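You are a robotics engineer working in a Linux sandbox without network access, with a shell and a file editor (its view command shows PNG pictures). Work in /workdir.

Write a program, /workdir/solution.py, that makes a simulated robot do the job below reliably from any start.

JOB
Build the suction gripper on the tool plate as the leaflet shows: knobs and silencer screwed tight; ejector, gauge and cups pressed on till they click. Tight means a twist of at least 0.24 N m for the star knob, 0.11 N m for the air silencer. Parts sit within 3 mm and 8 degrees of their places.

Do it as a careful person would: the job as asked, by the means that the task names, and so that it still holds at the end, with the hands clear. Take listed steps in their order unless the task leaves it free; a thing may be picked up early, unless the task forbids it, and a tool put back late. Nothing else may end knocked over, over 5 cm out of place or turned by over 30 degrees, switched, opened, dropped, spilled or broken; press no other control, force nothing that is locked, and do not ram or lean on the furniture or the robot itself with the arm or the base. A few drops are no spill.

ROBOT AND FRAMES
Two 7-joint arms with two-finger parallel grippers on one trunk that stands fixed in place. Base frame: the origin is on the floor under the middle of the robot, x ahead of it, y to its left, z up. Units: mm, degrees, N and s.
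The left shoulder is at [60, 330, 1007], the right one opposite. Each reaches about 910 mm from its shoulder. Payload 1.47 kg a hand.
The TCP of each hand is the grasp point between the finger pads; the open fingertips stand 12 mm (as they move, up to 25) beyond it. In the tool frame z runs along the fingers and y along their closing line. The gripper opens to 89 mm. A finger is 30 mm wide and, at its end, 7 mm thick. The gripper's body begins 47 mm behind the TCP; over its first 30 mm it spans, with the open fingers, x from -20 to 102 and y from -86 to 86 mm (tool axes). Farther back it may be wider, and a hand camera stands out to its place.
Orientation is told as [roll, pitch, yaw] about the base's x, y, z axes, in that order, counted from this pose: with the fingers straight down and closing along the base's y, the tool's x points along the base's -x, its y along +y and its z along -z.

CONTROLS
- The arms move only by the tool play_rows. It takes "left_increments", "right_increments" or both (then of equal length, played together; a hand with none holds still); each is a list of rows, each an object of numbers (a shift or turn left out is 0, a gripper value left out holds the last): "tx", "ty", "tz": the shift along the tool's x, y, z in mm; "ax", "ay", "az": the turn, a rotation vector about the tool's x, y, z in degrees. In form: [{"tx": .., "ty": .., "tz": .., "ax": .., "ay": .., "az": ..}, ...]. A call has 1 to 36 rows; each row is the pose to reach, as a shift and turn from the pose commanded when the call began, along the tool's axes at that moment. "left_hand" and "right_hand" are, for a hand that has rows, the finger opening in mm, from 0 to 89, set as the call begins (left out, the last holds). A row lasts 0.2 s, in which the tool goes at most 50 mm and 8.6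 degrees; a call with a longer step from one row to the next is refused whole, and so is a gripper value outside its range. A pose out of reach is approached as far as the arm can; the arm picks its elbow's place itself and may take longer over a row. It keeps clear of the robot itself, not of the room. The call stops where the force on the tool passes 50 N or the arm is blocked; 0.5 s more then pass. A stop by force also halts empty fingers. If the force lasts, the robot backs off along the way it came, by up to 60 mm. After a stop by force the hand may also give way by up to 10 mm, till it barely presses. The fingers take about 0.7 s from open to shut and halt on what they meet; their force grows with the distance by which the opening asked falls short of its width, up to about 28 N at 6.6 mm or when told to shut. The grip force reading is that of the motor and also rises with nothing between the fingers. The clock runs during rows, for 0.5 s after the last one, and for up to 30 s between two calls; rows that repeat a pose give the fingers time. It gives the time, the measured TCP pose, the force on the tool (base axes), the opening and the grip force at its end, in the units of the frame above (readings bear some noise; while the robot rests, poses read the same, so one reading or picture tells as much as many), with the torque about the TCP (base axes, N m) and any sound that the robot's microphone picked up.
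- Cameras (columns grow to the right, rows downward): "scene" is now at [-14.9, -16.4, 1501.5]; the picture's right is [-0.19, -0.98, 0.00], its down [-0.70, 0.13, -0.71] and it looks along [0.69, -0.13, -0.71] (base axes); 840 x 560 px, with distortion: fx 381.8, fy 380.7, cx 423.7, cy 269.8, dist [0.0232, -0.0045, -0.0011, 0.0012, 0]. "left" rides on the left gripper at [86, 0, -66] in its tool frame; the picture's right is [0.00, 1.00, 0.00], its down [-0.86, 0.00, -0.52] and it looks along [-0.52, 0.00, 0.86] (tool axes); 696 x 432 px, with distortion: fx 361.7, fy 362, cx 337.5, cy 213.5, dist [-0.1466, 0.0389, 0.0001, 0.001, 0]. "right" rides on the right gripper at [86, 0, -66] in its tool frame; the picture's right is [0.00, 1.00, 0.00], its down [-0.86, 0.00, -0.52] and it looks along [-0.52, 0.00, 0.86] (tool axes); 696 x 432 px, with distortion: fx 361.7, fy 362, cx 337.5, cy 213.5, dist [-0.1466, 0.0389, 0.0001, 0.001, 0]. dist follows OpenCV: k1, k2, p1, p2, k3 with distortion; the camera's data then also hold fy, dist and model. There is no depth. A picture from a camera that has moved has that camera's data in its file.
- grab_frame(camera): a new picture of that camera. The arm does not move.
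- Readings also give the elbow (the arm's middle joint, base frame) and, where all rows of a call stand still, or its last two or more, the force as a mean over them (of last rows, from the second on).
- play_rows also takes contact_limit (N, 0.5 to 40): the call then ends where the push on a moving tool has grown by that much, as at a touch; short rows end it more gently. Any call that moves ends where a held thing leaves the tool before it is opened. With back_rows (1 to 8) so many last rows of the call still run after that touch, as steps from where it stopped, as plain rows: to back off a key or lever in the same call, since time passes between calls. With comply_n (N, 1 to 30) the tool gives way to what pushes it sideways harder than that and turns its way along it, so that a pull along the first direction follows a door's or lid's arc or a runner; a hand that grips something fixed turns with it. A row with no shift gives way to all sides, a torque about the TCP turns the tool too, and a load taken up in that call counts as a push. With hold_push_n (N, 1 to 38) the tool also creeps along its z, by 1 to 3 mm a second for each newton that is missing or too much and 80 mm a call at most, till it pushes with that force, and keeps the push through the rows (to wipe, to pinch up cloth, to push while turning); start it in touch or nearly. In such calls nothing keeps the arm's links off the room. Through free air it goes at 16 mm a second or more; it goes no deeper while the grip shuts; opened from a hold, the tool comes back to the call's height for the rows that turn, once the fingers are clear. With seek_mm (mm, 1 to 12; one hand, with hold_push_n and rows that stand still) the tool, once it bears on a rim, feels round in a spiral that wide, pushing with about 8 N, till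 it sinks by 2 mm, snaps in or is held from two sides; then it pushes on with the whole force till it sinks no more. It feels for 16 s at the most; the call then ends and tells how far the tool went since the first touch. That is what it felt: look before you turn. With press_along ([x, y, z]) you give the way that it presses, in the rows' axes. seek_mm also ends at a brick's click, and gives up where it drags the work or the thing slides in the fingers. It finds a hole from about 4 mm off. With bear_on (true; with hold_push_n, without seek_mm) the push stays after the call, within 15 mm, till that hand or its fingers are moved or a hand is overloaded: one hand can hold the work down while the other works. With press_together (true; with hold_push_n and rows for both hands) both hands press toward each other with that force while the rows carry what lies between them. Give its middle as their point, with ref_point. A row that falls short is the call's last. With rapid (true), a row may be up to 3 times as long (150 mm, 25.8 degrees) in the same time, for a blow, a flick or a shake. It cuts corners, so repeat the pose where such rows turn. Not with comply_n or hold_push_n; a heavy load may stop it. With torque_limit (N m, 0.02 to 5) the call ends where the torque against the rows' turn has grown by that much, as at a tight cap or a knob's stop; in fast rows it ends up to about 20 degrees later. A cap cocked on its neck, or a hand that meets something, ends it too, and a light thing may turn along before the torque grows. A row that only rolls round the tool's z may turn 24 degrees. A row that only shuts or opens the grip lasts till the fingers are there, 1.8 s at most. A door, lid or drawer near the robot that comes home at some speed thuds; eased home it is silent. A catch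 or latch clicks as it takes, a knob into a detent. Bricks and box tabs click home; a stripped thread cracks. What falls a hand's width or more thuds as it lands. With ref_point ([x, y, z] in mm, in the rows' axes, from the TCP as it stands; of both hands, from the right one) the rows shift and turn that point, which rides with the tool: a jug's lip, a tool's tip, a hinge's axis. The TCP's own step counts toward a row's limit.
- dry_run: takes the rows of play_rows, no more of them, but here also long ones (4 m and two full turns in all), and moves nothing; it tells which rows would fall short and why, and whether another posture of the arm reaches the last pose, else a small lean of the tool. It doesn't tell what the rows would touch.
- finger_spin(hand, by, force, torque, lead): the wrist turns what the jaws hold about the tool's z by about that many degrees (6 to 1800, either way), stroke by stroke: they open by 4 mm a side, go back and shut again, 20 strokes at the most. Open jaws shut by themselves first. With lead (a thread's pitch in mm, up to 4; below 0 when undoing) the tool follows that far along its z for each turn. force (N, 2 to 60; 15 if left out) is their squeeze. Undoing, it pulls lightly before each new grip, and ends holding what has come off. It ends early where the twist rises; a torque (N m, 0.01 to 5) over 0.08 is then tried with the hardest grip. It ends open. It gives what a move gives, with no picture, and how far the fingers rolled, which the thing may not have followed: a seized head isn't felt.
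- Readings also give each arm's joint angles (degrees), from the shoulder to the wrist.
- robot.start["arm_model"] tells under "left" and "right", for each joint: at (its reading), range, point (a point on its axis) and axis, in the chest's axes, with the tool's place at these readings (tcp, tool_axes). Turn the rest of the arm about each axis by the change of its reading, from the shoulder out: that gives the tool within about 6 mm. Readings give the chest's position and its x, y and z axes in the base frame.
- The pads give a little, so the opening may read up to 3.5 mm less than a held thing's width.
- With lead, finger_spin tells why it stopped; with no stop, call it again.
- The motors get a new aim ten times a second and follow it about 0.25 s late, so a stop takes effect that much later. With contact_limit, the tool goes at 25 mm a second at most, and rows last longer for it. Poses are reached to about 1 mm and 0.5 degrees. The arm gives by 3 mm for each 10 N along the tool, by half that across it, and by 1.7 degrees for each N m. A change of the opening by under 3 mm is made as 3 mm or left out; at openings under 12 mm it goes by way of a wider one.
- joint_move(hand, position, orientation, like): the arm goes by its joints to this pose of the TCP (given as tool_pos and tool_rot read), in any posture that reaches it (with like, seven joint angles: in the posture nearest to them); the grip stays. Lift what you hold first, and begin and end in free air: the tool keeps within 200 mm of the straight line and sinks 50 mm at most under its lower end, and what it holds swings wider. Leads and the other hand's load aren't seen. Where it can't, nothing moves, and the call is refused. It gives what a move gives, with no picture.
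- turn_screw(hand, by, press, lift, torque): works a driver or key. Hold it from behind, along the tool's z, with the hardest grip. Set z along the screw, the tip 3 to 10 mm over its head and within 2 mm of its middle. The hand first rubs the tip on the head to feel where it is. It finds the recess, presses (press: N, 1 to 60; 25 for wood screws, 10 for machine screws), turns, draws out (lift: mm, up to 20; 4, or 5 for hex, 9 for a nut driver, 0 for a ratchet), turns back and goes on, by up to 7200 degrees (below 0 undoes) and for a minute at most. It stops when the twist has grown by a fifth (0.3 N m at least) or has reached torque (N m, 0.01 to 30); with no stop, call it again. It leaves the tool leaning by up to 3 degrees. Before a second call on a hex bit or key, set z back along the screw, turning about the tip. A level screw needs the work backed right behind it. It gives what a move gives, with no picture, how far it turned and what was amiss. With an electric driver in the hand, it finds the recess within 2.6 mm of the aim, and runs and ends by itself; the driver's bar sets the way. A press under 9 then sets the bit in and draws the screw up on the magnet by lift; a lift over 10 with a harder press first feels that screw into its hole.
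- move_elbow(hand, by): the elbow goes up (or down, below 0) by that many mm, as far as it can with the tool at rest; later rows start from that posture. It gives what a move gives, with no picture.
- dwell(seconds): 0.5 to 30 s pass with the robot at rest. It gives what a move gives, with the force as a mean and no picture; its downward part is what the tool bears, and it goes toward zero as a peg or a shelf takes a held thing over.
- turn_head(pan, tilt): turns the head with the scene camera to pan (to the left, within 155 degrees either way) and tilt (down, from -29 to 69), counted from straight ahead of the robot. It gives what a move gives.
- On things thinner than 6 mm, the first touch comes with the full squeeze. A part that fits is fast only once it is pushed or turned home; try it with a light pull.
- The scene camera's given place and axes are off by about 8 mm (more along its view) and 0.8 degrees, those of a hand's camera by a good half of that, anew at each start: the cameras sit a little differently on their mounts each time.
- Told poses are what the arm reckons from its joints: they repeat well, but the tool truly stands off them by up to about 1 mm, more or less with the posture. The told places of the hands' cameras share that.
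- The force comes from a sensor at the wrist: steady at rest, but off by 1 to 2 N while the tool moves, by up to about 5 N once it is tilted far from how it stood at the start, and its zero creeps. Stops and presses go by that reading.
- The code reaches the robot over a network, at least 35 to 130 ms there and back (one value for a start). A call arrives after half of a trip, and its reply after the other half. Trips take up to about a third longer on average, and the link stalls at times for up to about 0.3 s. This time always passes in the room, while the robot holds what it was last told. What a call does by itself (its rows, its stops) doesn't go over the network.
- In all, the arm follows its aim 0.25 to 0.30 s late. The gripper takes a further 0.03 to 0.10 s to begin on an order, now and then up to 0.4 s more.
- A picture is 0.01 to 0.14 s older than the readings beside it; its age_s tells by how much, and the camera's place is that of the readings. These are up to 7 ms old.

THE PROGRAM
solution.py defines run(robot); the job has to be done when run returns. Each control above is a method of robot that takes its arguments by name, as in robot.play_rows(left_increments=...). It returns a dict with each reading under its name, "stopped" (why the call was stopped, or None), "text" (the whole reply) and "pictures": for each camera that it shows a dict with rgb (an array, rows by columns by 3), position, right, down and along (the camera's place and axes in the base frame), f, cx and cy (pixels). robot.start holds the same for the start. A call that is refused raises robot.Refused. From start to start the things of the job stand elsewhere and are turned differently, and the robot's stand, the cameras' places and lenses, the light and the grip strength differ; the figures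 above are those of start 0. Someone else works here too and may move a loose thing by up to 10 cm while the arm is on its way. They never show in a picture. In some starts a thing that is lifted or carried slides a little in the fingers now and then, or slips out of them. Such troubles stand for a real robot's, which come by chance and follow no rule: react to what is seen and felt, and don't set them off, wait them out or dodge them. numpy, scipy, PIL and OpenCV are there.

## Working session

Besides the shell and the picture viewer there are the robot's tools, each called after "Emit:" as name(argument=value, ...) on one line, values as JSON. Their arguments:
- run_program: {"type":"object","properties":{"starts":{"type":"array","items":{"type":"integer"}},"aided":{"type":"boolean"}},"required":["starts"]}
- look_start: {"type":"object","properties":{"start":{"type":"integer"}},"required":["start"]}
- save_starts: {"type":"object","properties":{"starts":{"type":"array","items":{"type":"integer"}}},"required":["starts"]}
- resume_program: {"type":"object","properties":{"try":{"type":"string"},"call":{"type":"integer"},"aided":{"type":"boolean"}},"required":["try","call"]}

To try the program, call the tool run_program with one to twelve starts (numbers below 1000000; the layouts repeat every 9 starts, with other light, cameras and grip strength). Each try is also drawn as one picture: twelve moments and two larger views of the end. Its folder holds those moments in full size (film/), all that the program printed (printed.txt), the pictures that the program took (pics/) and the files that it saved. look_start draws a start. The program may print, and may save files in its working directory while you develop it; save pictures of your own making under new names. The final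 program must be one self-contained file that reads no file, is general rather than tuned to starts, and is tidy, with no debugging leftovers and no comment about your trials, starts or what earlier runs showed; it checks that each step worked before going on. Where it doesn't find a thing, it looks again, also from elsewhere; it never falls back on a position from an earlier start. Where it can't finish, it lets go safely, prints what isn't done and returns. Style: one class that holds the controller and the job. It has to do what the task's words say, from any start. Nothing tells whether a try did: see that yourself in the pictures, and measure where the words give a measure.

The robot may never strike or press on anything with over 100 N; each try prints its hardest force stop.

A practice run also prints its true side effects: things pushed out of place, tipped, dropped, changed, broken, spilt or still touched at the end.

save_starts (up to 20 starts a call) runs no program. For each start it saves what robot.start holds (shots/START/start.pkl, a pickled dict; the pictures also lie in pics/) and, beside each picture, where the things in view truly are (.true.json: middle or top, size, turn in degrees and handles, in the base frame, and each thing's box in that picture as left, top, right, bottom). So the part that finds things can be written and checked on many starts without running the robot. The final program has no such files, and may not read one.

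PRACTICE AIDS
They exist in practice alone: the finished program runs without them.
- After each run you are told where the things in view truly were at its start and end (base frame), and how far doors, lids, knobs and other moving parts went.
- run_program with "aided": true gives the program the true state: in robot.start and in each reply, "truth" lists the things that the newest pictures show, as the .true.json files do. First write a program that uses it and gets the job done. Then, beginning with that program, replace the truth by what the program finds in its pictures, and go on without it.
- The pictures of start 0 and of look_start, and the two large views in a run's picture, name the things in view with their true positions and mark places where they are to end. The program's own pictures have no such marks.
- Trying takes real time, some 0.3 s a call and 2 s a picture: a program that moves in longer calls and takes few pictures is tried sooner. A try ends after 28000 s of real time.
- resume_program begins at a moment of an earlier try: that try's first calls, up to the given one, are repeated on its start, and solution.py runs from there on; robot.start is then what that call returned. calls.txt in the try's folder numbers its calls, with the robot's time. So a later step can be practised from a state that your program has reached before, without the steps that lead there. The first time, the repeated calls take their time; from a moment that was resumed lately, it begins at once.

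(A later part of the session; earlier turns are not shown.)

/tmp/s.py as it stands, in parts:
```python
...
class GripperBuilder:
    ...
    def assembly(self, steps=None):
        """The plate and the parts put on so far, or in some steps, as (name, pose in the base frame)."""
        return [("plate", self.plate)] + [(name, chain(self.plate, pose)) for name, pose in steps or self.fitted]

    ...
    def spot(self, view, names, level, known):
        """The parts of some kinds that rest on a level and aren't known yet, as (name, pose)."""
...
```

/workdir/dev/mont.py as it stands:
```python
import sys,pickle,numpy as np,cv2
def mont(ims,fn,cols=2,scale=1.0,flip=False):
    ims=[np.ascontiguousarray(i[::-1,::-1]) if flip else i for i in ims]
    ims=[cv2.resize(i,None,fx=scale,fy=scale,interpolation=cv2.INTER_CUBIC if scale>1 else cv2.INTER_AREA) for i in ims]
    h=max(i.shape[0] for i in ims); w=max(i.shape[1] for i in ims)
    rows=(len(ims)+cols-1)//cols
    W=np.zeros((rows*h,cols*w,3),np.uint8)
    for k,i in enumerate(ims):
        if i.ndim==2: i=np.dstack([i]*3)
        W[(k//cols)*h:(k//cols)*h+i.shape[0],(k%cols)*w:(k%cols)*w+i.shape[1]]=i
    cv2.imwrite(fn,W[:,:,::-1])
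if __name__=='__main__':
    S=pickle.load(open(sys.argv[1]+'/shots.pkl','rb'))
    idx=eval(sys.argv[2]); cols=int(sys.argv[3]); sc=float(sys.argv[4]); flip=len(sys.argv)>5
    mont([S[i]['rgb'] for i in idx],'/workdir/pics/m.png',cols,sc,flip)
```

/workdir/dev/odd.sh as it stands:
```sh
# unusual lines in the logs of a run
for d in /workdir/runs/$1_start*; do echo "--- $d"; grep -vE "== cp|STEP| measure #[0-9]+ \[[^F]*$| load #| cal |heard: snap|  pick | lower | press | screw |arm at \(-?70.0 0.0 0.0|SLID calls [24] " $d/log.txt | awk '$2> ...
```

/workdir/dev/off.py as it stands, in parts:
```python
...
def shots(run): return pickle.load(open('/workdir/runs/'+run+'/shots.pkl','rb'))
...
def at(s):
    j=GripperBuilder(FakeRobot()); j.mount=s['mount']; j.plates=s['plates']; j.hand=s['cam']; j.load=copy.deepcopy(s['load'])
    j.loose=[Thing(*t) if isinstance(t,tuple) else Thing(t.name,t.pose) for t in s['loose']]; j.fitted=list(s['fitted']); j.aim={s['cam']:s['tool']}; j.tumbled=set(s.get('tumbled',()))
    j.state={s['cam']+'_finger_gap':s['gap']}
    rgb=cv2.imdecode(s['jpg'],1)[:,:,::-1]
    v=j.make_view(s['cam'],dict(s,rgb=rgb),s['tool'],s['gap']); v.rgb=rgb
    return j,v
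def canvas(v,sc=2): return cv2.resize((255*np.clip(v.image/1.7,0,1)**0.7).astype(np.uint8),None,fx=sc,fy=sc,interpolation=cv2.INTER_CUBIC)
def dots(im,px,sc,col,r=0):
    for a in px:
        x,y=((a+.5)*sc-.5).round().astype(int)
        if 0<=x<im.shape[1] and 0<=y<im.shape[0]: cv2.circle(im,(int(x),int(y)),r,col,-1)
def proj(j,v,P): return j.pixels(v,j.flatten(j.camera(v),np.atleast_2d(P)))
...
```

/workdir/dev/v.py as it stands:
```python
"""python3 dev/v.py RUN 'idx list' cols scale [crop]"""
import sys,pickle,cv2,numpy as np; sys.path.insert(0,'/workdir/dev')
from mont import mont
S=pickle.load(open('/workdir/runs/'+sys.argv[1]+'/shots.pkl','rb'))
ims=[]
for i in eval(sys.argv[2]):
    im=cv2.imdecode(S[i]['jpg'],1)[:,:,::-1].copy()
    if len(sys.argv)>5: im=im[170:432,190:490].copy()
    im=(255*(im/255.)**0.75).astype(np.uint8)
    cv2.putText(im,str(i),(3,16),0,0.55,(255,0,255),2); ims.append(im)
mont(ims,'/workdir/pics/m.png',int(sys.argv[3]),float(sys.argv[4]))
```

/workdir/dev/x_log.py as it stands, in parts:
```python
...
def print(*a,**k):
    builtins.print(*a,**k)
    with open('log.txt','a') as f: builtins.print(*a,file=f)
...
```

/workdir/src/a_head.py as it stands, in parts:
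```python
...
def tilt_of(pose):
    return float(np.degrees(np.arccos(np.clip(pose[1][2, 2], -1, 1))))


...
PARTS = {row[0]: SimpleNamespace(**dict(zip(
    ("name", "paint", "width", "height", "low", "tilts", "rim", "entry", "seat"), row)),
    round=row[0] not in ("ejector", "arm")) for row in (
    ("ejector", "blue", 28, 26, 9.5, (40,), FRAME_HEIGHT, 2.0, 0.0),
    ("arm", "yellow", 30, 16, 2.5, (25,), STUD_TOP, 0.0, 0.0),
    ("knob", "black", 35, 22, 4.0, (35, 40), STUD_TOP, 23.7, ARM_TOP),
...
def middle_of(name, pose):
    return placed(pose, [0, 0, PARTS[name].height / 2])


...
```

```bash
cd /workdir; for s in 21 28; do echo ---- $s; grep -vE "== cp| measure | load #| cal |heard: snap| lower | press " runs/030_start$s/log.txt | cut -c1-230; done
```

```text
---- 21
   1     4    SWING left [   6    5   23  100   -2   75 -150] [ -4 -14   1 137   4  26  -5] [ 503.3   91.5 1035.2] [ 560.3  350.4 1010.1] None by run
   2     7    SWING right [  76  -39  -44  124  -26   86 -139] [ -2 -14  -1 137   3  26  -5] [ 397.9 -236.2 1061. ] [ 559.7 -350.4 1010.1] None by run
  13    20    route: tried 7 dry 1 strain 0.3 0.2s [  17   33    4   96 -120   -3  116] -> [-13  25  18  95 -18  28  14] 
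  15    27   notice #5 0.2s +cup[ 704 -334] +cup[ 735 -236] +cup[ 738 -155] +cup[ 787 -345] missing 
  18    29   notice #6 0.3s +knob[ 515 -673] +bush[ 514 -281] +bush[ 535 -188] +bush[ 588 -188] +spring[ 520 -382] +spring[ 532 -236] +spring[ 564 -301] +spring[ 676 -184] missing 
  21    32   notice #7 0.3s +bush[ 679 -453] missing 
  36    51   notice #13 0.3s +silencer[764 338] +gauge[860 345] +arm[703 125] +arm[736 249] missing {'ejector': 1, 'knob': 1}
  39    54   notice #14 0.4s +knob[544 235] missing {'ejector': 1}
  42    57   notice #15 0.4s +ejector[704 393] missing {}
  42    57 STEP 0 ejector [0. 0. 0.]
  45    61   pick ejector (703.6 392.5 740.1 y-74 t0) left hd -74 tilt 40 room 21.8  #16
  72    94 STEP 1 arm [70.  0.  0.]
  77   102   SHIFT cup (738.0 -155.1 739.6 y0 t0) right hd 0 tilt 30 room 9.8  #20
  87   115    grasp True gap 37.3
  87   115    set down (541.2 -489.8 739.6 y0 t0)
  91   123      felt after 9.8 of 20.0 F [-0.5  0.   0.7]
  92   124      felt after 0.7 of 10.0 F [-0.3  0.5  0.9]
  95   127    route: tried 2 dry 1 strain 0.5 0.0s [-72  17  49 144  -7  -4 -21] -> [-53 -14  40 151  38   8 -29] 
  98   132   notice #22 0.2s +cup[ 542 -491] -knob[ 515 -673] missing {'knob': 1}
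 104   139   notice #24 1.3s +knob[ 511 -681]t180 missing {}
 106   142    MISPREDICTED [-55 -22  50 135  36  32 -28] [-122   27  122  135  -41   33   27]
 109   146   pick arm (702.0 124.7 740.1 y12 t0) left hd 12 tilt 25 room 15.6  #25
 130   177      SLID calls 2 rise 7.0
 135   183    arm at (-70.0 0.0 0.0 y-90 t0) #29 (-69.5 -0.8 -0.7 y-90 t0) 0.98
 158   226      SLID calls 4 rise 6.0
 165   236    arm at (70.0 0.0 0.0 y-90 t0) #32 (70.9 0.2 -0.9 y-90 t0) 0.90
 165   236 STEP 2 arm [-70.   0.   0.]
 168   239   pick arm (736.0 248.6 740.1 y9 t0) left hd 9 tilt 25 room 29.3  #33
 192   269    arm at (-70.0 0.0 0.0 y-90 t0) #37 (-69.4 -0.9 -1.0 y-90 t0) 0.98
 192   269 STEP 3 knob [70.  0. 16.]
 197   277   TIP knob (511.3 -680.9 761.6 y-43 t180) right hd -30 tilt -25 room 94.3  #38
 198   277    route: tried 16 dry 1 strain 6.3 0.5s [-51  56  29  56 -22  98   3] -> [-50  58  28  56 -23  97   3] 
 201   281    ! ['right hand out of reach, approached as far as the arm can: row 3 (row 3: the arm is stretched; short by 17.0 mm and 0.0 degrees)'] [ 518.4 -684.3  960.5] by unwind travel
 202   284    SWING right [-43  61  23  24 -18 121   5] [ -3 -14   1 137   4  26  -5] [ 518.4 -684.3  960.5] [ 559.9 -350.1 1009.5] None by travel
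 203   284    route: tried 20 dry 1 strain 3.8 0.9s [ -3 -14   1 137   4  26  -5] -> [-15  63 -46  55  32  99 -22] 
 214   304    grasp False gap 44.0
 215   304   PICK FAILED None 44.0
 216   304    route: tried 16 dry 1 strain 3.7 0.4s [-15  63 -46  55  32  99 -22] -> [   7   25  -47  141  166   57 -157] 
 219   311   notice #40 0.7s -knob[ 511 -681]t180 missing {'knob': 1}
 220   311    route: tried 2 dry 1 strain 0.9 0.0s [  10   26  -50  141  166   57 -155] -> [ 32   0 -70 141   1   6  -1] 
 228   325   notice #43 1.4s +knob[ 512 -680]t180 missing {}
 229   325    route: tried 20 dry 1 strain 3.8 1.0s [ 43   5 -40 123   3  20   2] -> [ -24   18  -18  140  164   54 -168] 
 231   334   notice #44 0.7s -knob[ 512 -680]t180 missing {'knob': 1}
 232   334    route: tried 3 dry 1 strain 1.5 0.0s [ -22   18  -20  140  164   54 -168] -> [ -3   0 -35 141   0   6   0] 
 240   348   notice #47 1.3s +knob[ 511 -680]t180 missing {}
 241   348    route: tried 20 dry 1 strain 6.4 1.2s [ 12   4  -9 123  -4  20   6] -> [-101   72   61  143   -9  -66  -62] 
 245   355    SWING right [ 12  -6  -9 132  -3  21   3] [ -2 -14   0 137   3  26  -5] [ 600.  -299.3  999.6] [ 560.4 -350.4 1010.3] None by travel
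 246   355    route: tried 20 dry 1 strain 3.9 0.8s [ -2 -14   0 137   3  26  -5] -> [ -37   17   -5  140  165   53 -173] 
 248   362   notice #48 0.7s -knob[ 511 -680]t180 missing {'knob': 1}
 249   362    route: tried 7 dry 1 strain 0.4 0.1s [ -37   17   -5  140  165   52 -172] -> [  0   0 -38 141   0   6   0] 
 257   377   notice #51 1.1s +knob[ 511 -681]t180 missing {}
 258   377    route: tried 20 dry 1 strain 4.0 1.0s [ 19   4 -16 123  -2  20   5] -> [ -41   17   -1  140  165   53 -174] 
 260   386   notice #52 0.6s -knob[ 511 -681]t180 missing {'knob': 1}
 261   386    route: tried 4 dry 1 strain 1.9 0.1s [ -41   17   -1  140  165   53 -174] -> [-23   0 -15 141   0   6   0] 
 269   402   notice #55 1.1s +knob[ 511 -680]t180 missing {}
 270   402    route: tried 20 dry 1 strain 6.2 1.0s [  0   4   3 123  -6  20   9] -> [-99  69  59 142 -10 -66 -58] 
 274   410    SWING right [  0  -6   3 133   0  21   0] [ -2 -14  -1 137   3  26  -5] [ 600.  -299.3  999.6] [ 559.8 -350.1 1010.1] None by travel
 275   410    route: tried 20 dry 1 strain 3.9 0.9s [ -2 -14  -1 137   3  26  -5] -> [ -36   17   -6  140  165   53 -172] 
 277   417   notice #56 0.7s -knob[ 511 -680]t180 missing {'knob': 1}
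 278   417    route: tried 7 dry 1 strain 0.4 0.1s [ -37   17   -5  140  165   53 -173] -> [  0   0 -38 141   0   6   0] 
 286   433   notice #59 1.2s +knob[ 512 -680]t180 missing {}
 287   433    route: tried 20 dry 1 strain 3.9 1.1s [ 16   4 -13 123  -3  20   6] -> [ -45   17    2  140  162   53 -174] 
 289   442   notice #60 0.7s -knob[ 512 -680]t180 missing {'knob': 1}
 290   442    route: tried 4 dry 1 strain 1.9 0.1s [ -42   17   -1  140  162   53 -173] -> [-22   0 -15 141   0   6   0] 
 298   458   notice #63 1.1s +knob[ 511 -680]t180 missing {}
 299   458    route: tried 20 dry 1 strain 6.2 1.0s [  0   4   3 123  -6  20   8] -> [-99  69  59 142 -10 -66 -58] 
 303   465    SWING right [  0  -6   4 132   0  21   1] [ -2 -14  -1 138   3  26  -5] [ 600.  -299.3  999.6] [ 560.2 -350.4 1009.5] None by travel
 304   465    route: tried 20 dry 1 strain 3.9 0.8s [ -2 -14  -1 138   3  26  -5] -> [ -36   17   -6  140  165   53 -172] 
 306   472   notice #64 0.7s -knob[ 511 -680]t180 missing {'knob': 1}
 307   472    route: tried 7 dry 1 strain 0.4 0.1s [ -36   16   -6  140  164   52 -172] -> [  1   0 -39 141   0   6   0] 
 315   487   notice #67 1.1s +knob[ 510 -680]t180 missing {}
 316   487    route: tried 20 dry 1 strain 6.6 1.0s [ 17   4 -14 123  -4  21   6] -> [ 14  64 -54 141   5 -74  49] 
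 320   494    SWING right [ 16  -6 -13 132  -5  21   4] [ -3 -14   0 138   3  26  -5] [ 600.  -299.3  999.6] [ 559.6 -349.9 1009.3] None by travel
 321   494    route: tried 20 dry 1 strain 4.9 0.8s [ -3 -14   0 138   3  26  -5] -> [ -57   18   20  141 -175   53  172] 
 323   501   notice #68 1.1s +knob[  728 -1101]t90 -knob[ 510 -680]t180 missing {}
 324   501    route: tried 2 dry 1 strain 1.3 0.0s [ -68   19   30  141 -175   53  168] -> [-44 -18  40 136  27  29 -22] 
 326   508    route: tried 2 dry 1 strain 1.8 0.0s [-32 -16  29 137  20  28 -17] -> [-63  25  82 149  50 -22 -66] 
 328   511   pick knob (544.3 234.9 740.1 y120 t0) left hd -21 tilt 40 room 75.0  #69
 329   511    route: tried 15 dry 1 strain 1.9 0.4s [-63  25  83 149  50 -22 -67] -> [-44  18  55 153  10 -23 -28] 
 442   768    screw 29 0.02 0.04 -0.02 0.36 0.28 0.22 0.42 0.10 0.72 0.67
 444   772 STEP 4 knob [-70.   0.  16.]
Stopped: no knob was found that could be picked up. Not put on: 1 x knob, 1 x silencer, 1 x gauge, 4 x bush, 4 x spring, 4 x cup
 448   778 END real 622 cpu 50
---- 28
   1     4    SWING left [  40  -10  -13  119   -2   71 -152] [ -1 -14  -1 137   2  26  -4] [ 440.7  140.6 1017.5] [ 559.7  349.6 1010.3] None by run
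   2     7    SWING right [ -70   28   92  106  -28   77 -151] [ -3 -14   0 137   3  26  -5] [ 545.6 -265.9 1007.5] [ 560.6 -349.7 1010.5] None by run
  15    24   notice #5 0.3s +cup[ 735 -355] +cup[ 736 -249] +cup[ 801 -219] +bush[ 674 -405] +spring[ 630 -289] +spring[ 639 -204] +spring[ 649 -334] missing 
  18    27   notice #6 0.2s +cup[ 718 -162] +knob[ 514 -673] +bush[ 556 -216] +spring[ 583 -285] missing 
  21    30   notice #7 0.4s +bush[ 639 -148] missing 
  36    49   notice #13 0.4s +silencer[736 329] +gauge[748 412] +arm[674 127] +arm[792 247] +ejector[670 367] missing {'knob': 1, 'bush': 1}
  39    52   notice #14 0.5s +knob[568 319] +knob[577 243] missing {'bush': 1}
  42    55 STEP 0 ejector [0. 0. 0.]
  66    79    route: tried 2 dry 1 strain 0.8 0.1s [-34 -21  39 144  25  21 -14] -> [-19  27  52 100 -55  43  60] 
  68    83   notice #23 0.7s +bush[ 525 -154] +bush[ 922 -253]t90 missing {}
  73    92   pick ejector (669.4 366.9 739.7 y-100 t0) left hd -100 tilt 40 room 16.2  #24
 111   138 STEP 1 arm [70.  0.  0.]
 114   142   pick arm (674.2 127.7 739.7 y151 t0) left hd -29 tilt 25 room 15.3  #28
 135   173      SLID calls 2 rise 0.3
 140   179    arm at (-70.0 0.0 0.0 y-90 t0) #32 (-69.4 -0.3 -1.0 y-90 t0) 0.93
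 166   217    arm at (70.0 0.0 0.0 y-90 t0) #35 (70.5 -0.7 -0.9 y-90 t0) 0.79
 166   217 STEP 2 arm [-70.   0.   0.]
 169   220   pick arm (791.7 247.2 739.7 y177 t0) left hd -3 tilt 25 room 20.9  #36
 190   252      SLID calls 2 rise 0.3
 195   259    arm at (-70.0 0.0 0.0 y-90 t0) #40 (-69.5 -0.4 -0.8 y-90 t0) 0.94
 195   259 STEP 3 knob [70.  0. 16.]
 200   267   notice #41 0.1s -knob[ 514 -673] missing {}
 203   270    route: tried 6 dry 1 strain 0.6 0.1s [ 21 -16 -24 137 -10  26   4] -> [-20  11  30 148   5 -18 -12] 
 205   275   pick knob (578.1 242.4 739.7 y102 t0) left hd -14 tilt 40 room 12.9  #42
 314   515    screw 28 0.01 0.01 0.02 0.14 0.37 0.38 0.33 0.21 0.65 0.62
 316   517 STEP 4 knob [-70.   0.  16.]
 319   522   pick knob (568.2 318.8 739.7 y-136 t0) left hd 6 tilt 35 room 96.7  #46
 430   771    screw 28 -0.02 -0.00 0.02 0.08 0.38 0.36 0.29 0.35 0.44 0.58
 432   774 STEP 5 silencer [  0. -25.  26.]
 435   778   pick silencer (736.5 329.1 739.7 y0 t0) left hd 0 tilt 35 room 30.6  #50
 502   919    screw 14 0.03 0.02 0.14 0.19 0.19 0.17 0.27 0.41 0.43 0.46
 504   921 STEP 6 gauge [ 0. 29. 26.]
 507   926   pick gauge (747.8 412.7 739.7 y-156 t0) left hd 10 tilt 35 room 405.9  #54
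 540   966 STEP 7 bush [70. 97. 21.]
 541   966    route: tried 4 dry 1 strain 0.8 0.1s [ 72  66 -66  73  32  51  51] -> [ 12 -15 -14 137  -5  26   1] 
 545   977   pick bush (525.2 -154.5 739.8 y0 t0) right hd 20 tilt 40 room 29.5  #58
 546   977    route: tried 25 dry 1 strain 2.1 1.9s [-37  21  72 147  56 -29 -56] -> [ -9  15  36 152  24 -27 -23] 
 563  1008 STEP 8 bush [ 70. -97.  21.]
 566  1013   pick bush (555.8 -216.4 739.8 y0 t0) right hd 10 tilt 40 room 31.0  #62
 587  1045      SLID calls 2 rise -0.2
 589  1048 STEP 9 bush [-70.  97.  21.]
 592  1052   pick bush (673.4 -405.7 739.8 y0 t0) right hd 0 tilt 40 room 15.5  #66
 600  1060   notice #67 0.1s -bush[ 673 -406] missing {}
 601  1061   PICK FAILED None 27.6
 605  1067   pick bush (637.9 -147.4 739.8 y0 t0) right hd 80 tilt 45 room 8.4 slant #68
 635  1108 STEP 10 bush [-70. -97.  21.]
Stopped: no bush was found that could be picked up. Not put on: 1 x bush, 4 x spring, 4 x cup
 639  1114 END real 842 cpu 20
```

```bash
cd /workdir; cat > dev/t40.py <<'E'
from off import *
ims=[]
for run,i,P in (('030_start21',6,(515,-673,750)),('030_start21',24,(511,-681,750)),('030_start21',39,(511,-681,750)),('030_start21',68,(728,-1101,750)),('030_start28',23,(922,-253,748)),('030_start28',67,(612,-458,748))):
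    S=shots(run); j,v=at(S[i]); im=canvas(v,1); dots(im,proj(j,v,np.array(P,float)),1,(255,0,255),3); ims.append(im)
mont(ims,'/workdir/pics/m.png',2,1.0)
E
cd dev; python3 t40.py
```

```text
(no output)
```

View /workdir/pics/m.png

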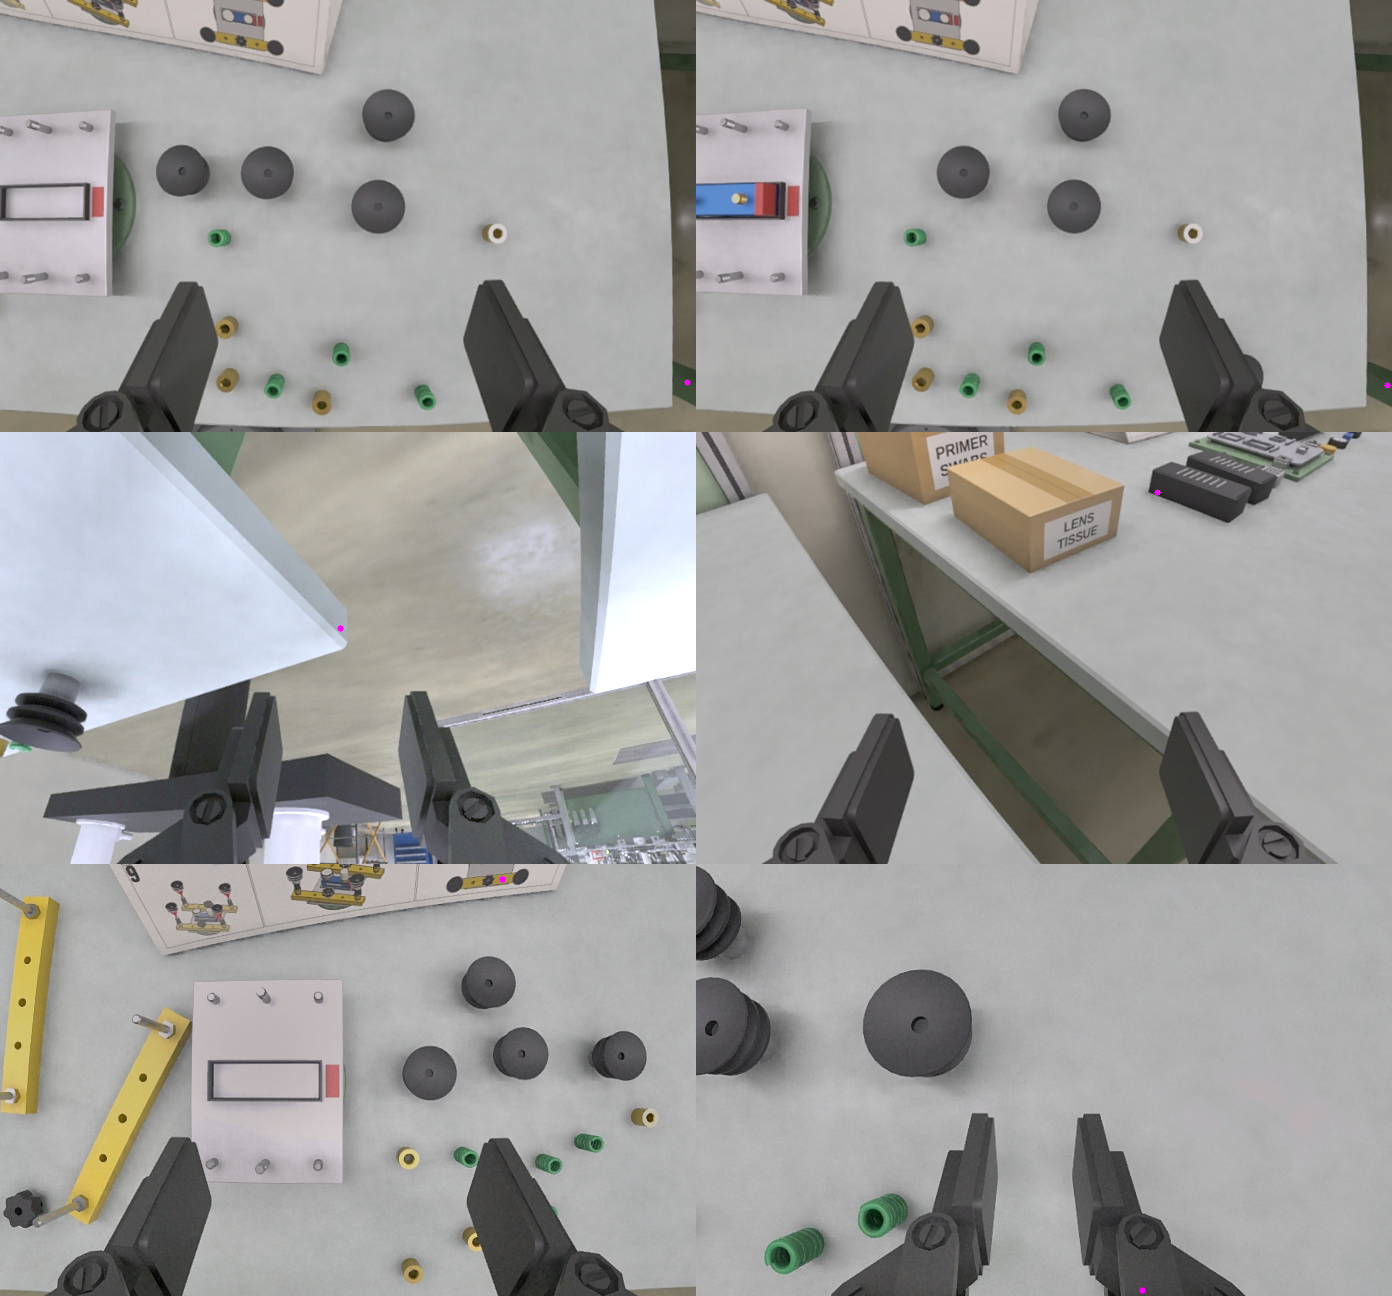

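```bash
cd /workdir/dev; cat > t41.py <<'E'
# all kinds, standing and fallen, on survey pictures: features of real finds and phantoms
from off import *
import multiprocessing as mp, os
cv2.setNumThreads(1)
def job(run):
    out=[]
    try: S=shots(run)
    except Exception: return out
    ever={}
    for s in S:
        for n,p in s['loose']:
            if n in('ejector','gauge','silencer'): ever.setdefault(n,[]).append(middle_of(n,p))
    for i,s in enumerate(S):
        if s['by'] not in('survey','view_of') or s['cam'] not in s['plates'] or not s['truth']: continue
        j,v=at(s); j.tumbled=set(PARTS); fits={}
        old=j.fit_loose
        def fl(view,name,guess,blind):
            f=old(view,name,guess,blind); fits[id(f.pose)]=(f,blind); return f
        j.fit_loose=fl
        for name,pose in j.spot(v,sorted(PARTS),j.bench,j.assembly()):
            f,blind=fits[id(pose)]; m=middle_of(name,pose)
            c=[np.array(t['centre']) for t in s['truth'] if t['name'].split()[-1]==name] or ever.get(name,[])
            d=min([np.linalg.norm((x-m)[:2]) for x in c]+[999])
            allc=[np.array(t['centre']) for t in s['truth']]+[x for l in ever.values() for x in l]
            da=min(np.linalg.norm((x-m)[:2]) for x in allc)
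            out.append(dict(run=run,i=i,name=name,pose=pose,d=d,da=da,sup=f.support,seen=f.seen,clo=f.closeness,blind=np.packbits(blind)))
    return out
if __name__=='__main__':
    runs=sorted(os.path.basename(d) for d in glob.glob('/workdir/runs/0*_start*') if int(os.path.basename(d)[:3])>=28)
    with mp.Pool(2) as p: R=sum(p.map(job,runs,1),[])
    pickle.dump(R,open('/tmp/finds.pkl','wb')); print(len(R))
E
export OMP_NUM_THREADS=1 OPENBLAS_NUM_THREADS=1; time timeout 570 python3 t41.py
```

```text
real	9m30.013s
user	0m0.498s
sys	0m0.091s
```

```bash
cd /workdir/dev; pkill -f t41.py; export OMP_NUM_THREADS=1 OPENBLAS_NUM_THREADS=1; time timeout 300 python3 -c "
import t41,time
t=time.time(); R=t41.job('030_start19'); print(len(R),time.time()-t, len(set(r['i'] for r in R)))
for r in R:
    if r['d']>12: print(r['i'],r['name'],r['pose'][0].round(),round(t41.tilt_of(r['pose'])),round(r['d']),round(r['da']),round(r['sup'],2),r['seen'])
"; nproc; uptime
```

```text
74 45.54758644104004 9
5 gauge [884. -82. 758.] 90 516 169 0.58 45
6 knob [ 511. -680.  762.] 180 925 319 0.65 20
6 cup [927. -66. 762.] 87 184 184 0.81 37
7 knob [ 783. -223.  759.] 90 511 6 0.62 29
14 knob [877. -90. 758.] 90 453 158 0.57 35
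24 knob [ 717. -162.  740.] 0 428 1 0.7 23
24 silencer [716. 253. 752.] 90 85 85 0.55 56
27 knob [879. -74. 758.] 90 446 124 0.56 39
27 gauge [895. -51. 747.] 50 492 130 0.57 21
1
 14:42:13 up  6:55,  0 users,  load average: 1.21, 1.57, 1.08
real	0m46.224s
user	0m46.083s
sys	0m0.061s
```

```bash
cd /workdir/dev; python3 - <<'E'
s=open('t41.py').read()
i=s.index("if __name__")
s=s[:i]+'''if __name__=='__main__':
    for run in sys.argv[1:]:
        pickle.dump(job(run),open('/tmp/finds_%s.pkl'%run,'wb'))
'''
open('t41.py','w').write(s)
E
export OMP_NUM_THREADS=1 OPENBLAS_NUM_THREADS=1; nproc; (python3 t41.py 030_start1{8,9} 030_start2{0,2,3,4,5,6} > /tmp/a.log 2>&1 &) ; (python3 t41.py 030_start2{1,7,8} 029_start{9,10,12,13,15} > /tmp/b.log 2>&1 &); cd ..; sh dev/odd.sh 030 200 | grep -vE "route: tried|SWING.*by run|FAILED hd" | awk '/^---/{p=($0!~/start21|start28/)} p'; cat dev/t10.py dev/t21.py | head -80
```

```text
1
--- /workdir/runs/030_start18
  87   117   SHIFT cup (699.0 -153.8 738.9 y0 t0) right hd 20 tilt 30 room 16.8  #21
  97   129    grasp True gap 37.1
  97   129    set down (539.8 -468.9 738.9 y-20 t0)
 101   138      felt after 10.0 of 20.0 F [-0.3  0.4  0.2]
 102   139      felt after 0.2 of 10.0 F [-0.6  0.2  0.5]
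 108   148   notice #23 0.2s +cup[ 541 -469] missing {}
 695  1270   notice #78 0.0s +spring[ 690 -300] -spring[ 748 -296] missing {}
 696  1272   PICK FAILED None 25.7
The suction gripper is built.
 907  1552 END real 1222 cpu 24
--- /workdir/runs/030_start19
 286   510   notice #38 0.1s +knob[635 312] -knob[568 319] missing {}
 287   511   PICK FAILED None 43.6
The suction gripper is built.
 860  1466 END real 1121 cpu 19
--- /workdir/runs/030_start20
 511   969    MISPREDICTED [ 54 -24 -54 135 -35  32  23] [ 122   24 -127  135   39   33  -31]
The suction gripper is built.
 848  1426 END real 1125 cpu 17
--- /workdir/runs/030_start22
  84   110   SHIFT bush (625.8 -94.6 739.8 y0 t0) right hd 60 tilt 45 room 3.7 slant #20
  94   122    grasp True gap 18.7
  95   123    set down (541.3 -490.1 739.8 y-60 t0)
  99   135      felt after 10.1 of 20.0 F [ 0.   0.2 -0.1]
 100   136      felt after 0.6 of 10.0 F [-0.3 -0.1  0.4]
 106   144   notice #22 0.1s +bush[ 542 -491] missing {}
 166   237   SHIFT cup (699.0 -153.6 739.8 y0 t0) right hd 20 tilt 30 room 10.7  #31
 176   249    grasp True gap 37.2
 176   249    set down (540.7 -230.1 739.8 y-20 t0)
 180   256      felt after 10.4 of 20.0 F [-0.2  0.   0.7]
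 181   257      felt after 2.0 of 10.0 F [0.1 0.  0.5]
 187   262   notice #33 0.1s +cup[ 464 -516] +cup[ 539 -232] missing {}
 577  1048   notice #55 0.1s -cup[ 464 -516] missing {}
The suction gripper is built.
 904  1482 END real 1145 cpu 22
--- /workdir/runs/030_start23
  84   109   SHIFT cup (818.8 -121.5 740.2 y0 t0) right hd 50 tilt 45 room 5.4  #20
  94   122    grasp True gap 36.7
  94   122    set down (561.7 -489.1 740.2 y-50 t0)
  99   134      felt after 5.8 of 20.0 F [-0.1 -0.1  0.4]
 100   136      felt after 0.6 of 10.0 F [ 0.  -0.3  0.5]
 106   143   notice #22 0.1s +cup[ 562 -489] missing {}
 144   198    MISPREDICTED [-25  25  45 117 -39  18  22] [-121  -23  141  117   44   20  -38]
Trouble: the hand is held off its pose.
 747  1322    set down (692.0 -346.8 740.2 y-0 t0)
 751  1330      felt after 12.0 of 20.0 F [-1.   0.2  1.2]
 752  1331      felt after 9.1 of 10.0 F [0.2 0.4 0.5]
 757  1336   notice #88 0.5s +cup[ 697 -340]t62 +cup[ 709 -182]t62 -cup[ 714 -161] missing {}
 836  1437   TIP cup (678.9 -338.7 749.9 y87 t62) right hd -3 tilt -11 room 61.6  #97
 846  1448    grasp True gap 37.1
 848  1452      felt after 1.0 of 20.0 F [-0.5  0.   0.2]
 849  1454      felt after 0.3 of 10.0 F [-0.3  0.1  0.6]
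 855  1460   notice #99 0.3s +cup[ 697 -341] missing {}
 895  1509   SHIFT cup (712.4 -165.2 749.9 y-13 t62) right hd 77 tilt 45 room 22.0  #104
 905  1520    grasp True gap 36.7
 905  1520    set down (556.7 -180.3 749.9 y-60 t62)
 909  1529      felt after 10.1 of 20.0 F [-0.1 -0.1 -0.4]
 910  1530      felt after 0.6 of 10.0 F [-0.3 -0.3  0.4]
 916  1538   notice #106 0.4s +cup[ 541 -187]t62 missing {}
 919  1547   TIP cup (556.5 -178.8 749.9 y-60 t62) right hd 30 tilt 61 room 8.1  #107
 924  1558    SWING right [ -52  -52   71  151  145   35 -105] [ -3 -14   0 137   4  26  -6] [ 529.7 -193.6 1000.2] [ 560.  -350.5 1009.9] None by travel
 934  1576    grasp True gap 36.7
 936  1581      felt after 3.4 of 20.0 F [-0.2 -0.1 -0.2]
 937  1582      felt after 0.6 of 10.0 F [ 0.1 -0.3 -0.2]
 943  1589   notice #109 0.7s +cup[ 462 -484]t87 +cup[ 542 -186] missing {}
The suction gripper is built.
 980  1631 END real 1270 cpu 30
--- /workdir/runs/030_start24
  80   109   SHIFT cup (715.3 -147.2 739.7 y0 t0) right hd 30 tilt 30 room 12.3  #20
  88   119    grasp True gap 37.2
  88   119    set down (562.7 -490.4 739.7 y-30 t0)
  92   127      felt after 10.1 of 20.0 F [-0.3 -0.6 -0.3]
  93   129      felt after 0.5 of 10.0 F [-0.6 -0.9  0. ]
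  99   135   notice #22 0.1s +cup[ 563 -491] missing {}
 157   225    arm at (73.0 2.3 -8.1 y-89 t3) #30 (73.0 2.3 -8.1 y-89 t3) 0.85
The suction gripper is built.
 898  1522 END real 1165 cpu 21
--- /workdir/runs/030_start25
The suction gripper is built.
 877  1467 END real 1128 cpu 19
--- /workdir/runs/030_start26
  86   116   SHIFT cup (744.3 -143.7 740.0 y0 t0) right hd 30 tilt 30 room 13.6  #21
  96   129    grasp True gap 37.2
  96   129    set down (540.3 -470.2 740.0 y-30 t0)
 100   137      felt after 9.7 of 20.0 F [ 0.1 -0.2  0.1]
 101   138      felt after 0.9 of 10.0 F [-0.1 -0.1  0.4]
 107   146   notice #23 0.1s +cup[ 463 -195] +cup[ 539 -471] missing {}
 147   205    MISPREDICTED [-26  25  46 118 -39  18  22] [-120  -23  140  117   45   19  -38]
 197   290    MISPREDICTED [ 43  24 -65 140 -62 -28  63] [ -32   13   18  125 -141   -4  132]
 548  1036    MISPREDICTED [ -3  12  34 147  36 -21 -30] [ 31  10  -6 149   8 -19  -3]
 549  1036   notice #53 0.1s -bush[ 558 -272] missing {'bush': 1}
 556  1043   notice #54 0.1s +bush[ 558 -274] missing {}
 600  1112   notice #61 0.1s -cup[ 463 -195] missing {}
 847  1459    MISPREDICTED [ -6  15  34 137  62 -20 -52] [  50   16  -26  124  124   -4 -108]
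The suction gripper is built.
 884  1508 END real 1134 cpu 22
--- /workdir/runs/030_start27
 180   265    ! ['stopped in row 12 (left hand): the held thing left the tool; the commanded pose is now the measured one'] [633.2 225.2 792.2] by travel travel
Trouble: a part slipped out of the fingers.
 185   271   notice #36 1.4s +knob[600 277] missing {}
 558  1065   notice #54 0.1s +bush[ 600 -326] -bush[ 550 -354] missing {}
 559  1066   PICK FAILED None 27.6
The suction gripper is built.
 892  1547 END real 1194 cpu 27
--- /workdir/runs/030_start29
 474   915   notice #46 0.0s +gauge[677 485] -gauge[676 431] missing {}
 475   916   PICK FAILED None 44.1
The suction gripper is built.
 846  1387    MISPREDICTED [ 54 -24 -54 135 -35  32  23] [ 121   24 -126  135   39   34  -31]
 846  1387 END real 1064 cpu 17
from off import *
# initial survey with the new code, against truth
for run in ('022_start2','023_start5','024_start4'):
    S=shots(run); J=None
    for i,s in enumerate(S[:16]):
        if s['by']!='survey': continue
        j,v=at(s); j.loose=J.loose if J else []; j.bare=J.bare if J else j.bare; J=j
        t=time.process_time(); n=len(j.loose); j.notice(v)
        print(run,i,'%.2fs'%(time.process_time()-t),[(t.name,t.pose[0][:2].round().tolist()) for t in j.loose[n:]],len(j.loose),j.bare.sum())
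    print(j.missing())
    t=time.process_time()
    for th in j.loose:
        place=next(p for n,p in j.assembly(STEPS) if n==th.name)
        t=time.process_time(); p=j.plan(th,place)
        print(th.name,th.pose[0].round(),p and (p.purpose,p.hand,round(heading_of(p.tool)),round(p.room,1),round(p.merit,1)),'%.2fs'%(time.process_time()-t))
from off import *
s=shots('022_start2')[15]; j,v=at(s); j.notice(v); j.bare[:]=True
base=list(j.loose)
for name in PARTS:
    for roll in FALLS[name].rolls+(0,):
        res=[]; t0=time.process_time()
        for xy in ((600,250),(760,330),(840,300),(700,110),(560,20)):
            for yaw in range(0,360,60):
                if roll%180==0 and yaw and PARTS[name].round and (name!="gauge" or roll): continue
                pose=resting(name,turn(yaw*UP)@turn([roll,0,0]),PARTS[name].height/2*UP,np.r_[xy,0.],j.bench)
                th=Thing(name,pose); j.loose=[th]
                place=next(p for n,p in j.assembly(STEPS) if n==name)
                p=j.plan(th,place)
                if p is None: res.append('-'); continue
                c={"take":"K","tip":"T",'shift':'s'}[p.purpose]
                if c=='s':
                    j.hand=p.hand; g=j.plan_clearing(th,p)
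                    if g is None: c='x'
                    else:
                        q=j.plan(Thing(name,g),place) if not j.loose.clear() else 0
                        c='S' if q and q.purpose!="shift" else 's'
                res.append(c)
            res.append(' ')
        print('%9s %4d'%(name,roll),''.join(res),'%.1fs'%(time.process_time()-t0),flush=True)
```

```bash
cd /workdir; awk '$1>=722 && $1<=790' runs/030_start23/log.txt | cut -c1-260; python3 - <<'E'
import pickle,numpy as np
h=pickle.load(open('/workdir/runs/030_start23/hist.pkl','rb'))
for n,k,kw,r in h:
    if 733<=n<=756 and k!='dry_run':
        rows=kw.get('right_increments',[])
        print(n,k,len(rows),{a:b for a,b in kw.items() if 'incr' not in a}, r.get('right_joint angles'), r.get('right_tool_pos'), r.get('right_tool_rot'), r.get('right_ft_force'), r.get('right_finger_gap'))
E
```

```text
 725  1293      lower [0.6 0.6 0. ] F [-1.1 -0.5  3.6] gap 16.9
 727  1296 == cp 15 real 985 cpu 16
 727  1296 STEP 15 cup [70. 97. 63.]
 730  1300   pick cup (691.9 -346.6 740.2 y0 t0) right hd 0 tilt 40 room 23.7  #84
 741  1311    load #86 [ 0.8 -0.8  0. ] bias 1.0 sup 0.93/87 gap 37.4  true [-1.8  0.2 -0.2] tilt 0
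 744  1318    load #87 [ 0. -0.  0.] bias 1.0 sup 0.12/88 gap 37.4  true [ -9.8  -5.1 -19.1] tilt 2
 744  1318    measure #87 [ 0.2 -0.2  0. ] 0.0  hd 30
 747  1322    set down (692.0 -346.8 740.2 y-0 t0)
 751  1330      felt after 12.0 of 20.0 F [-1.   0.2  1.2]
 752  1331      felt after 9.1 of 10.0 F [0.2 0.4 0.5]
 757  1336   notice #88 0.5s +cup[ 697 -340]t62 +cup[ 709 -182]t62 -cup[ 714 -161] missing {}
 760  1339   pick cup (767.0 -359.3 740.2 y0 t0) right hd 0 tilt 40 room 19.4  #89
 772  1351    load #91 [ 0.3 -0.6  0. ] bias 0.7 sup 0.89/87 gap 37.4  true [-1.4  0.9 -0.2] tilt 0
 775  1357    load #92 [ 0.1 -0.1 -0. ] bias 0.7 sup 0.81/88 gap 37.4  true [-1.8 -0.4  0.2] tilt 0
 775  1357    measure #92 [0. 0. 0.] 0.0 FAILED hd 30
 778  1361      lower [ 1.  -0.2 10.4] F [ 0.1 -0.5 -0.1] gap 37.4
 787  1373    ! ['heard: snap'] [776.9  75.4 889.2] by push push
733 play_rows 2 {} [-3.6, 28.9, -0.5, 124.1, -12.4, -13.2, 9.0] [686.7, -346.9, 826.9] [0.1, 39.9, -179.8] [0.0, 0.1, -0.2] 53.6
734 play_rows 2 {} [-3.2, 29.0, -0.8, 124.2, -12.2, -13.4, 9.0] [686.6, -346.0, 826.0] [0.1, 39.9, -179.8] [0.1, 0.1, -0.1] 53.6
735 play_rows 2 {} [-3.5, 29.2, -0.6, 123.9, -12.4, -13.2, 9.0] [687.8, -346.6, 825.6] [0.1, 39.9, -179.8] [-0.1, 0.2, -0.2] 53.6
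736 play_rows 2 {} [-2.2, 29.0, -1.8, 124.5, -11.6, -14.2, 9.2] [686.6, -346.9, 826.8] [0.0, 40.4, 179.6] [0.3, 0.0, -0.1] 53.6
738 play_rows 2 {} [-2.2, 29.0, -1.8, 124.5, -11.6, -14.1, 9.2] [686.6, -347.0, 826.7] [0.0, 40.4, 179.6] [0.2, -0.1, -0.2] 53.6
739 play_rows 8 {'contact_limit': 6} [-0.5, 36.2, -3.5, 122.9, -10.3, -19.8, 8.7] [686.6, -347.1, 781.3] [0.1, 40.4, 179.7] [-0.2, 0.2, 0.0] 53.6
740 play_rows 2 {'right_hand': 0.0} [-1.5, 36.0, -2.6, 122.8, -10.9, -19.4, 9.0] [686.9, -346.7, 782.4] [-0.5, 40.3, 179.4] [-0.3, -0.2, 2.6] 37.4
743 play_rows 27 {} [24.8, 52.8, 6.5, 63.9, -9.3, 24.0, 4.2] [779.5, 67.4, 918.4] [0.7, 39.7, -149.9] [2.1, -8.0, -1.6] 37.4
745 play_rows 2 {} [24.9, 53.4, 6.6, 64.6, -9.3, 22.1, 4.3] [777.2, 72.2, 910.1] [0.1, 40.3, -150.0] [-1.2, -5.1, 2.7] 37.1
746 play_rows 2 {} [25.0, 53.7, 6.6, 64.2, -9.2, 22.0, 4.5] [778.3, 72.9, 909.9] [-0.1, 40.5, -150.3] [1.2, -6.6, 5.6] 37.4
747 play_rows 5 {'contact_limit': 8} [24.9, 53.0, 7.4, 63.9, -8.7, 23.1, 4.2] [774.7, 78.5, 918.0] [-1.1, 40.3, -150.7] [0.2, 0.3, -0.8] 37.1
749 play_rows 27 {} [-3.3, 33.6, 0.0, 123.3, -9.9, -18.2, 7.7] [689.5, -339.8, 801.5] [-1.6, 41.2, 179.0] [0.1, 2.3, 16.8] 37.1
750 play_rows 2 {} [-3.3, 33.6, 0.0, 123.3, -9.9, -18.3, 7.7] [689.6, -340.0, 801.5] [-1.6, 41.2, 179.0] [0.2, 2.3, 16.9] 37.1
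751 play_rows 7 {'contact_limit': 5} [-3.1, 34.1, -0.2, 123.0, -9.7, -19.0, 7.6] [692.0, -340.5, 801.0] [-1.6, 41.7, 179.0] [-1.0, 0.2, 1.2] 37.1
752 play_rows 4 {'contact_limit': 5} [-3.2, 34.3, -0.1, 122.8, -9.8, -19.0, 7.6] [693.0, -340.4, 800.6] [-1.6, 41.8, 179.0] [0.2, 0.4, 0.5] 37.1
753 play_rows 2 {'right_hand': 57.1} [-3.2, 34.3, -0.1, 122.8, -9.8, -19.0, 7.6] [693.0, -340.4, 800.6] [-1.6, 41.7, 179.0] [0.3, 0.2, 0.0] 56.9
754 play_rows 3 {} [-6.0, 26.5, 2.7, 124.4, -11.1, -12.7, 8.1] [691.9, -341.3, 850.8] [-1.6, 41.8, 179.0] [0.1, 0.3, -0.4] 56.9
756 play_rows 7 {'right_hand': 89.0} [-14.8, 11.9, 13.5, 126.4, -8.0, 7.6, 6.1] [659.3, -335.5, 920.8] [-1.0, 34.6, 178.9] [0.2, 0.1, -0.4] 88.9
```

```bash
cd /workdir; python3 dev/v.py 030_start23 "[85,86,87,88]" 2 0.9; python3 - <<'E'
import pickle,numpy as np
S=pickle.load(open('/workdir/runs/030_start23/shots.pkl','rb'))
for i in (85,86,87,88):
    print(i,[(t['name'],t['centre'],t.get('tilt')) for t in S[i]['truth'] if 'cup' in t['name'] and 'arm' not in t['name']])
h=pickle.load(open('/workdir/runs/030_start23/hist.pkl','rb'))
for n,k,kw,r in h:
    if n in(743,): print(r['text'])
E
```

```text
85 [('suction cup', [712.0, -161.0, 760.0], 0), ('suction cup', [690.0, -347.0, 760.0], 0), ('suction cup', [560.0, -489.0, 760.0], 0), ('suction cup', [765.0, -359.0, 760.0], 0)]
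86 [('suction cup', [712.0, -161.0, 760.0], 0), ('suction cup', [691.0, -347.0, 760.0], 0), ('suction cup', [560.0, -489.0, 760.0], 0), ('suction cup', [765.0, -359.0, 760.0], 0)]
87 [('suction cup', [713.0, -161.0, 760.0], 0), ('suction cup', [775.0, 64.0, 877.0], 2), ('suction cup', [560.0, -489.0, 760.0], 0), ('suction cup', [765.0, -359.0, 760.0], 0)]
88 [('suction cup', [707.0, -183.0, 759.0], 62), ('suction cup', [695.0, -340.0, 759.0], 62), ('suction cup', [560.0, -489.0, 760.0], 0), ('suction cup', [765.0, -359.0, 760.0], 0)]
t: 1317.6
left_tool_pos: [560.6, 349.9, 995.3]
left_tool_rot: [-0.1, 30.9, -179.7]
left_ft_force: [0.1, 0.5, 0.5]
left_mean force: [0.04, 0.48, 0.5]
left_wrist_torque: [-0.05, 0.04, -0.03]
left_finger_gap: 45.4
left_grip_force: 0.1
left_joint angles: [49.9, -20.4, -51.5, 137.0, -31.2, 27.6, 20.4]
left_elbow: [45.2, 410.9, 1292.8]
right_tool_pos: [779.5, 67.4, 918.4]
right_tool_rot: [0.7, 39.7, -149.9]
right_ft_force: [2.1, -8.0, -1.6]
right_mean force: [2.12, -7.49, -1.67]
right_wrist_torque: [-0.45, -0.13, -0.02]
right_finger_gap: 37.4
right_grip_force: 26.5
right_joint angles: [24.8, 52.8, 6.5, 63.9, -9.3, 24.0, 4.2]
right_elbow: [298.0, -214.0, 1143.1]
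right joints allow a turn about the tool's z of: [200.0, -200.0]
chest position: [0.1, -0.3, 1007.1]
chest axes: [[1.0, 0.0, -0.0001], [0.0, 1.0, 0.0002], [0.0001, -0.0002, 1.0]]
head pan, tilt: [2.9, 48.5]
```

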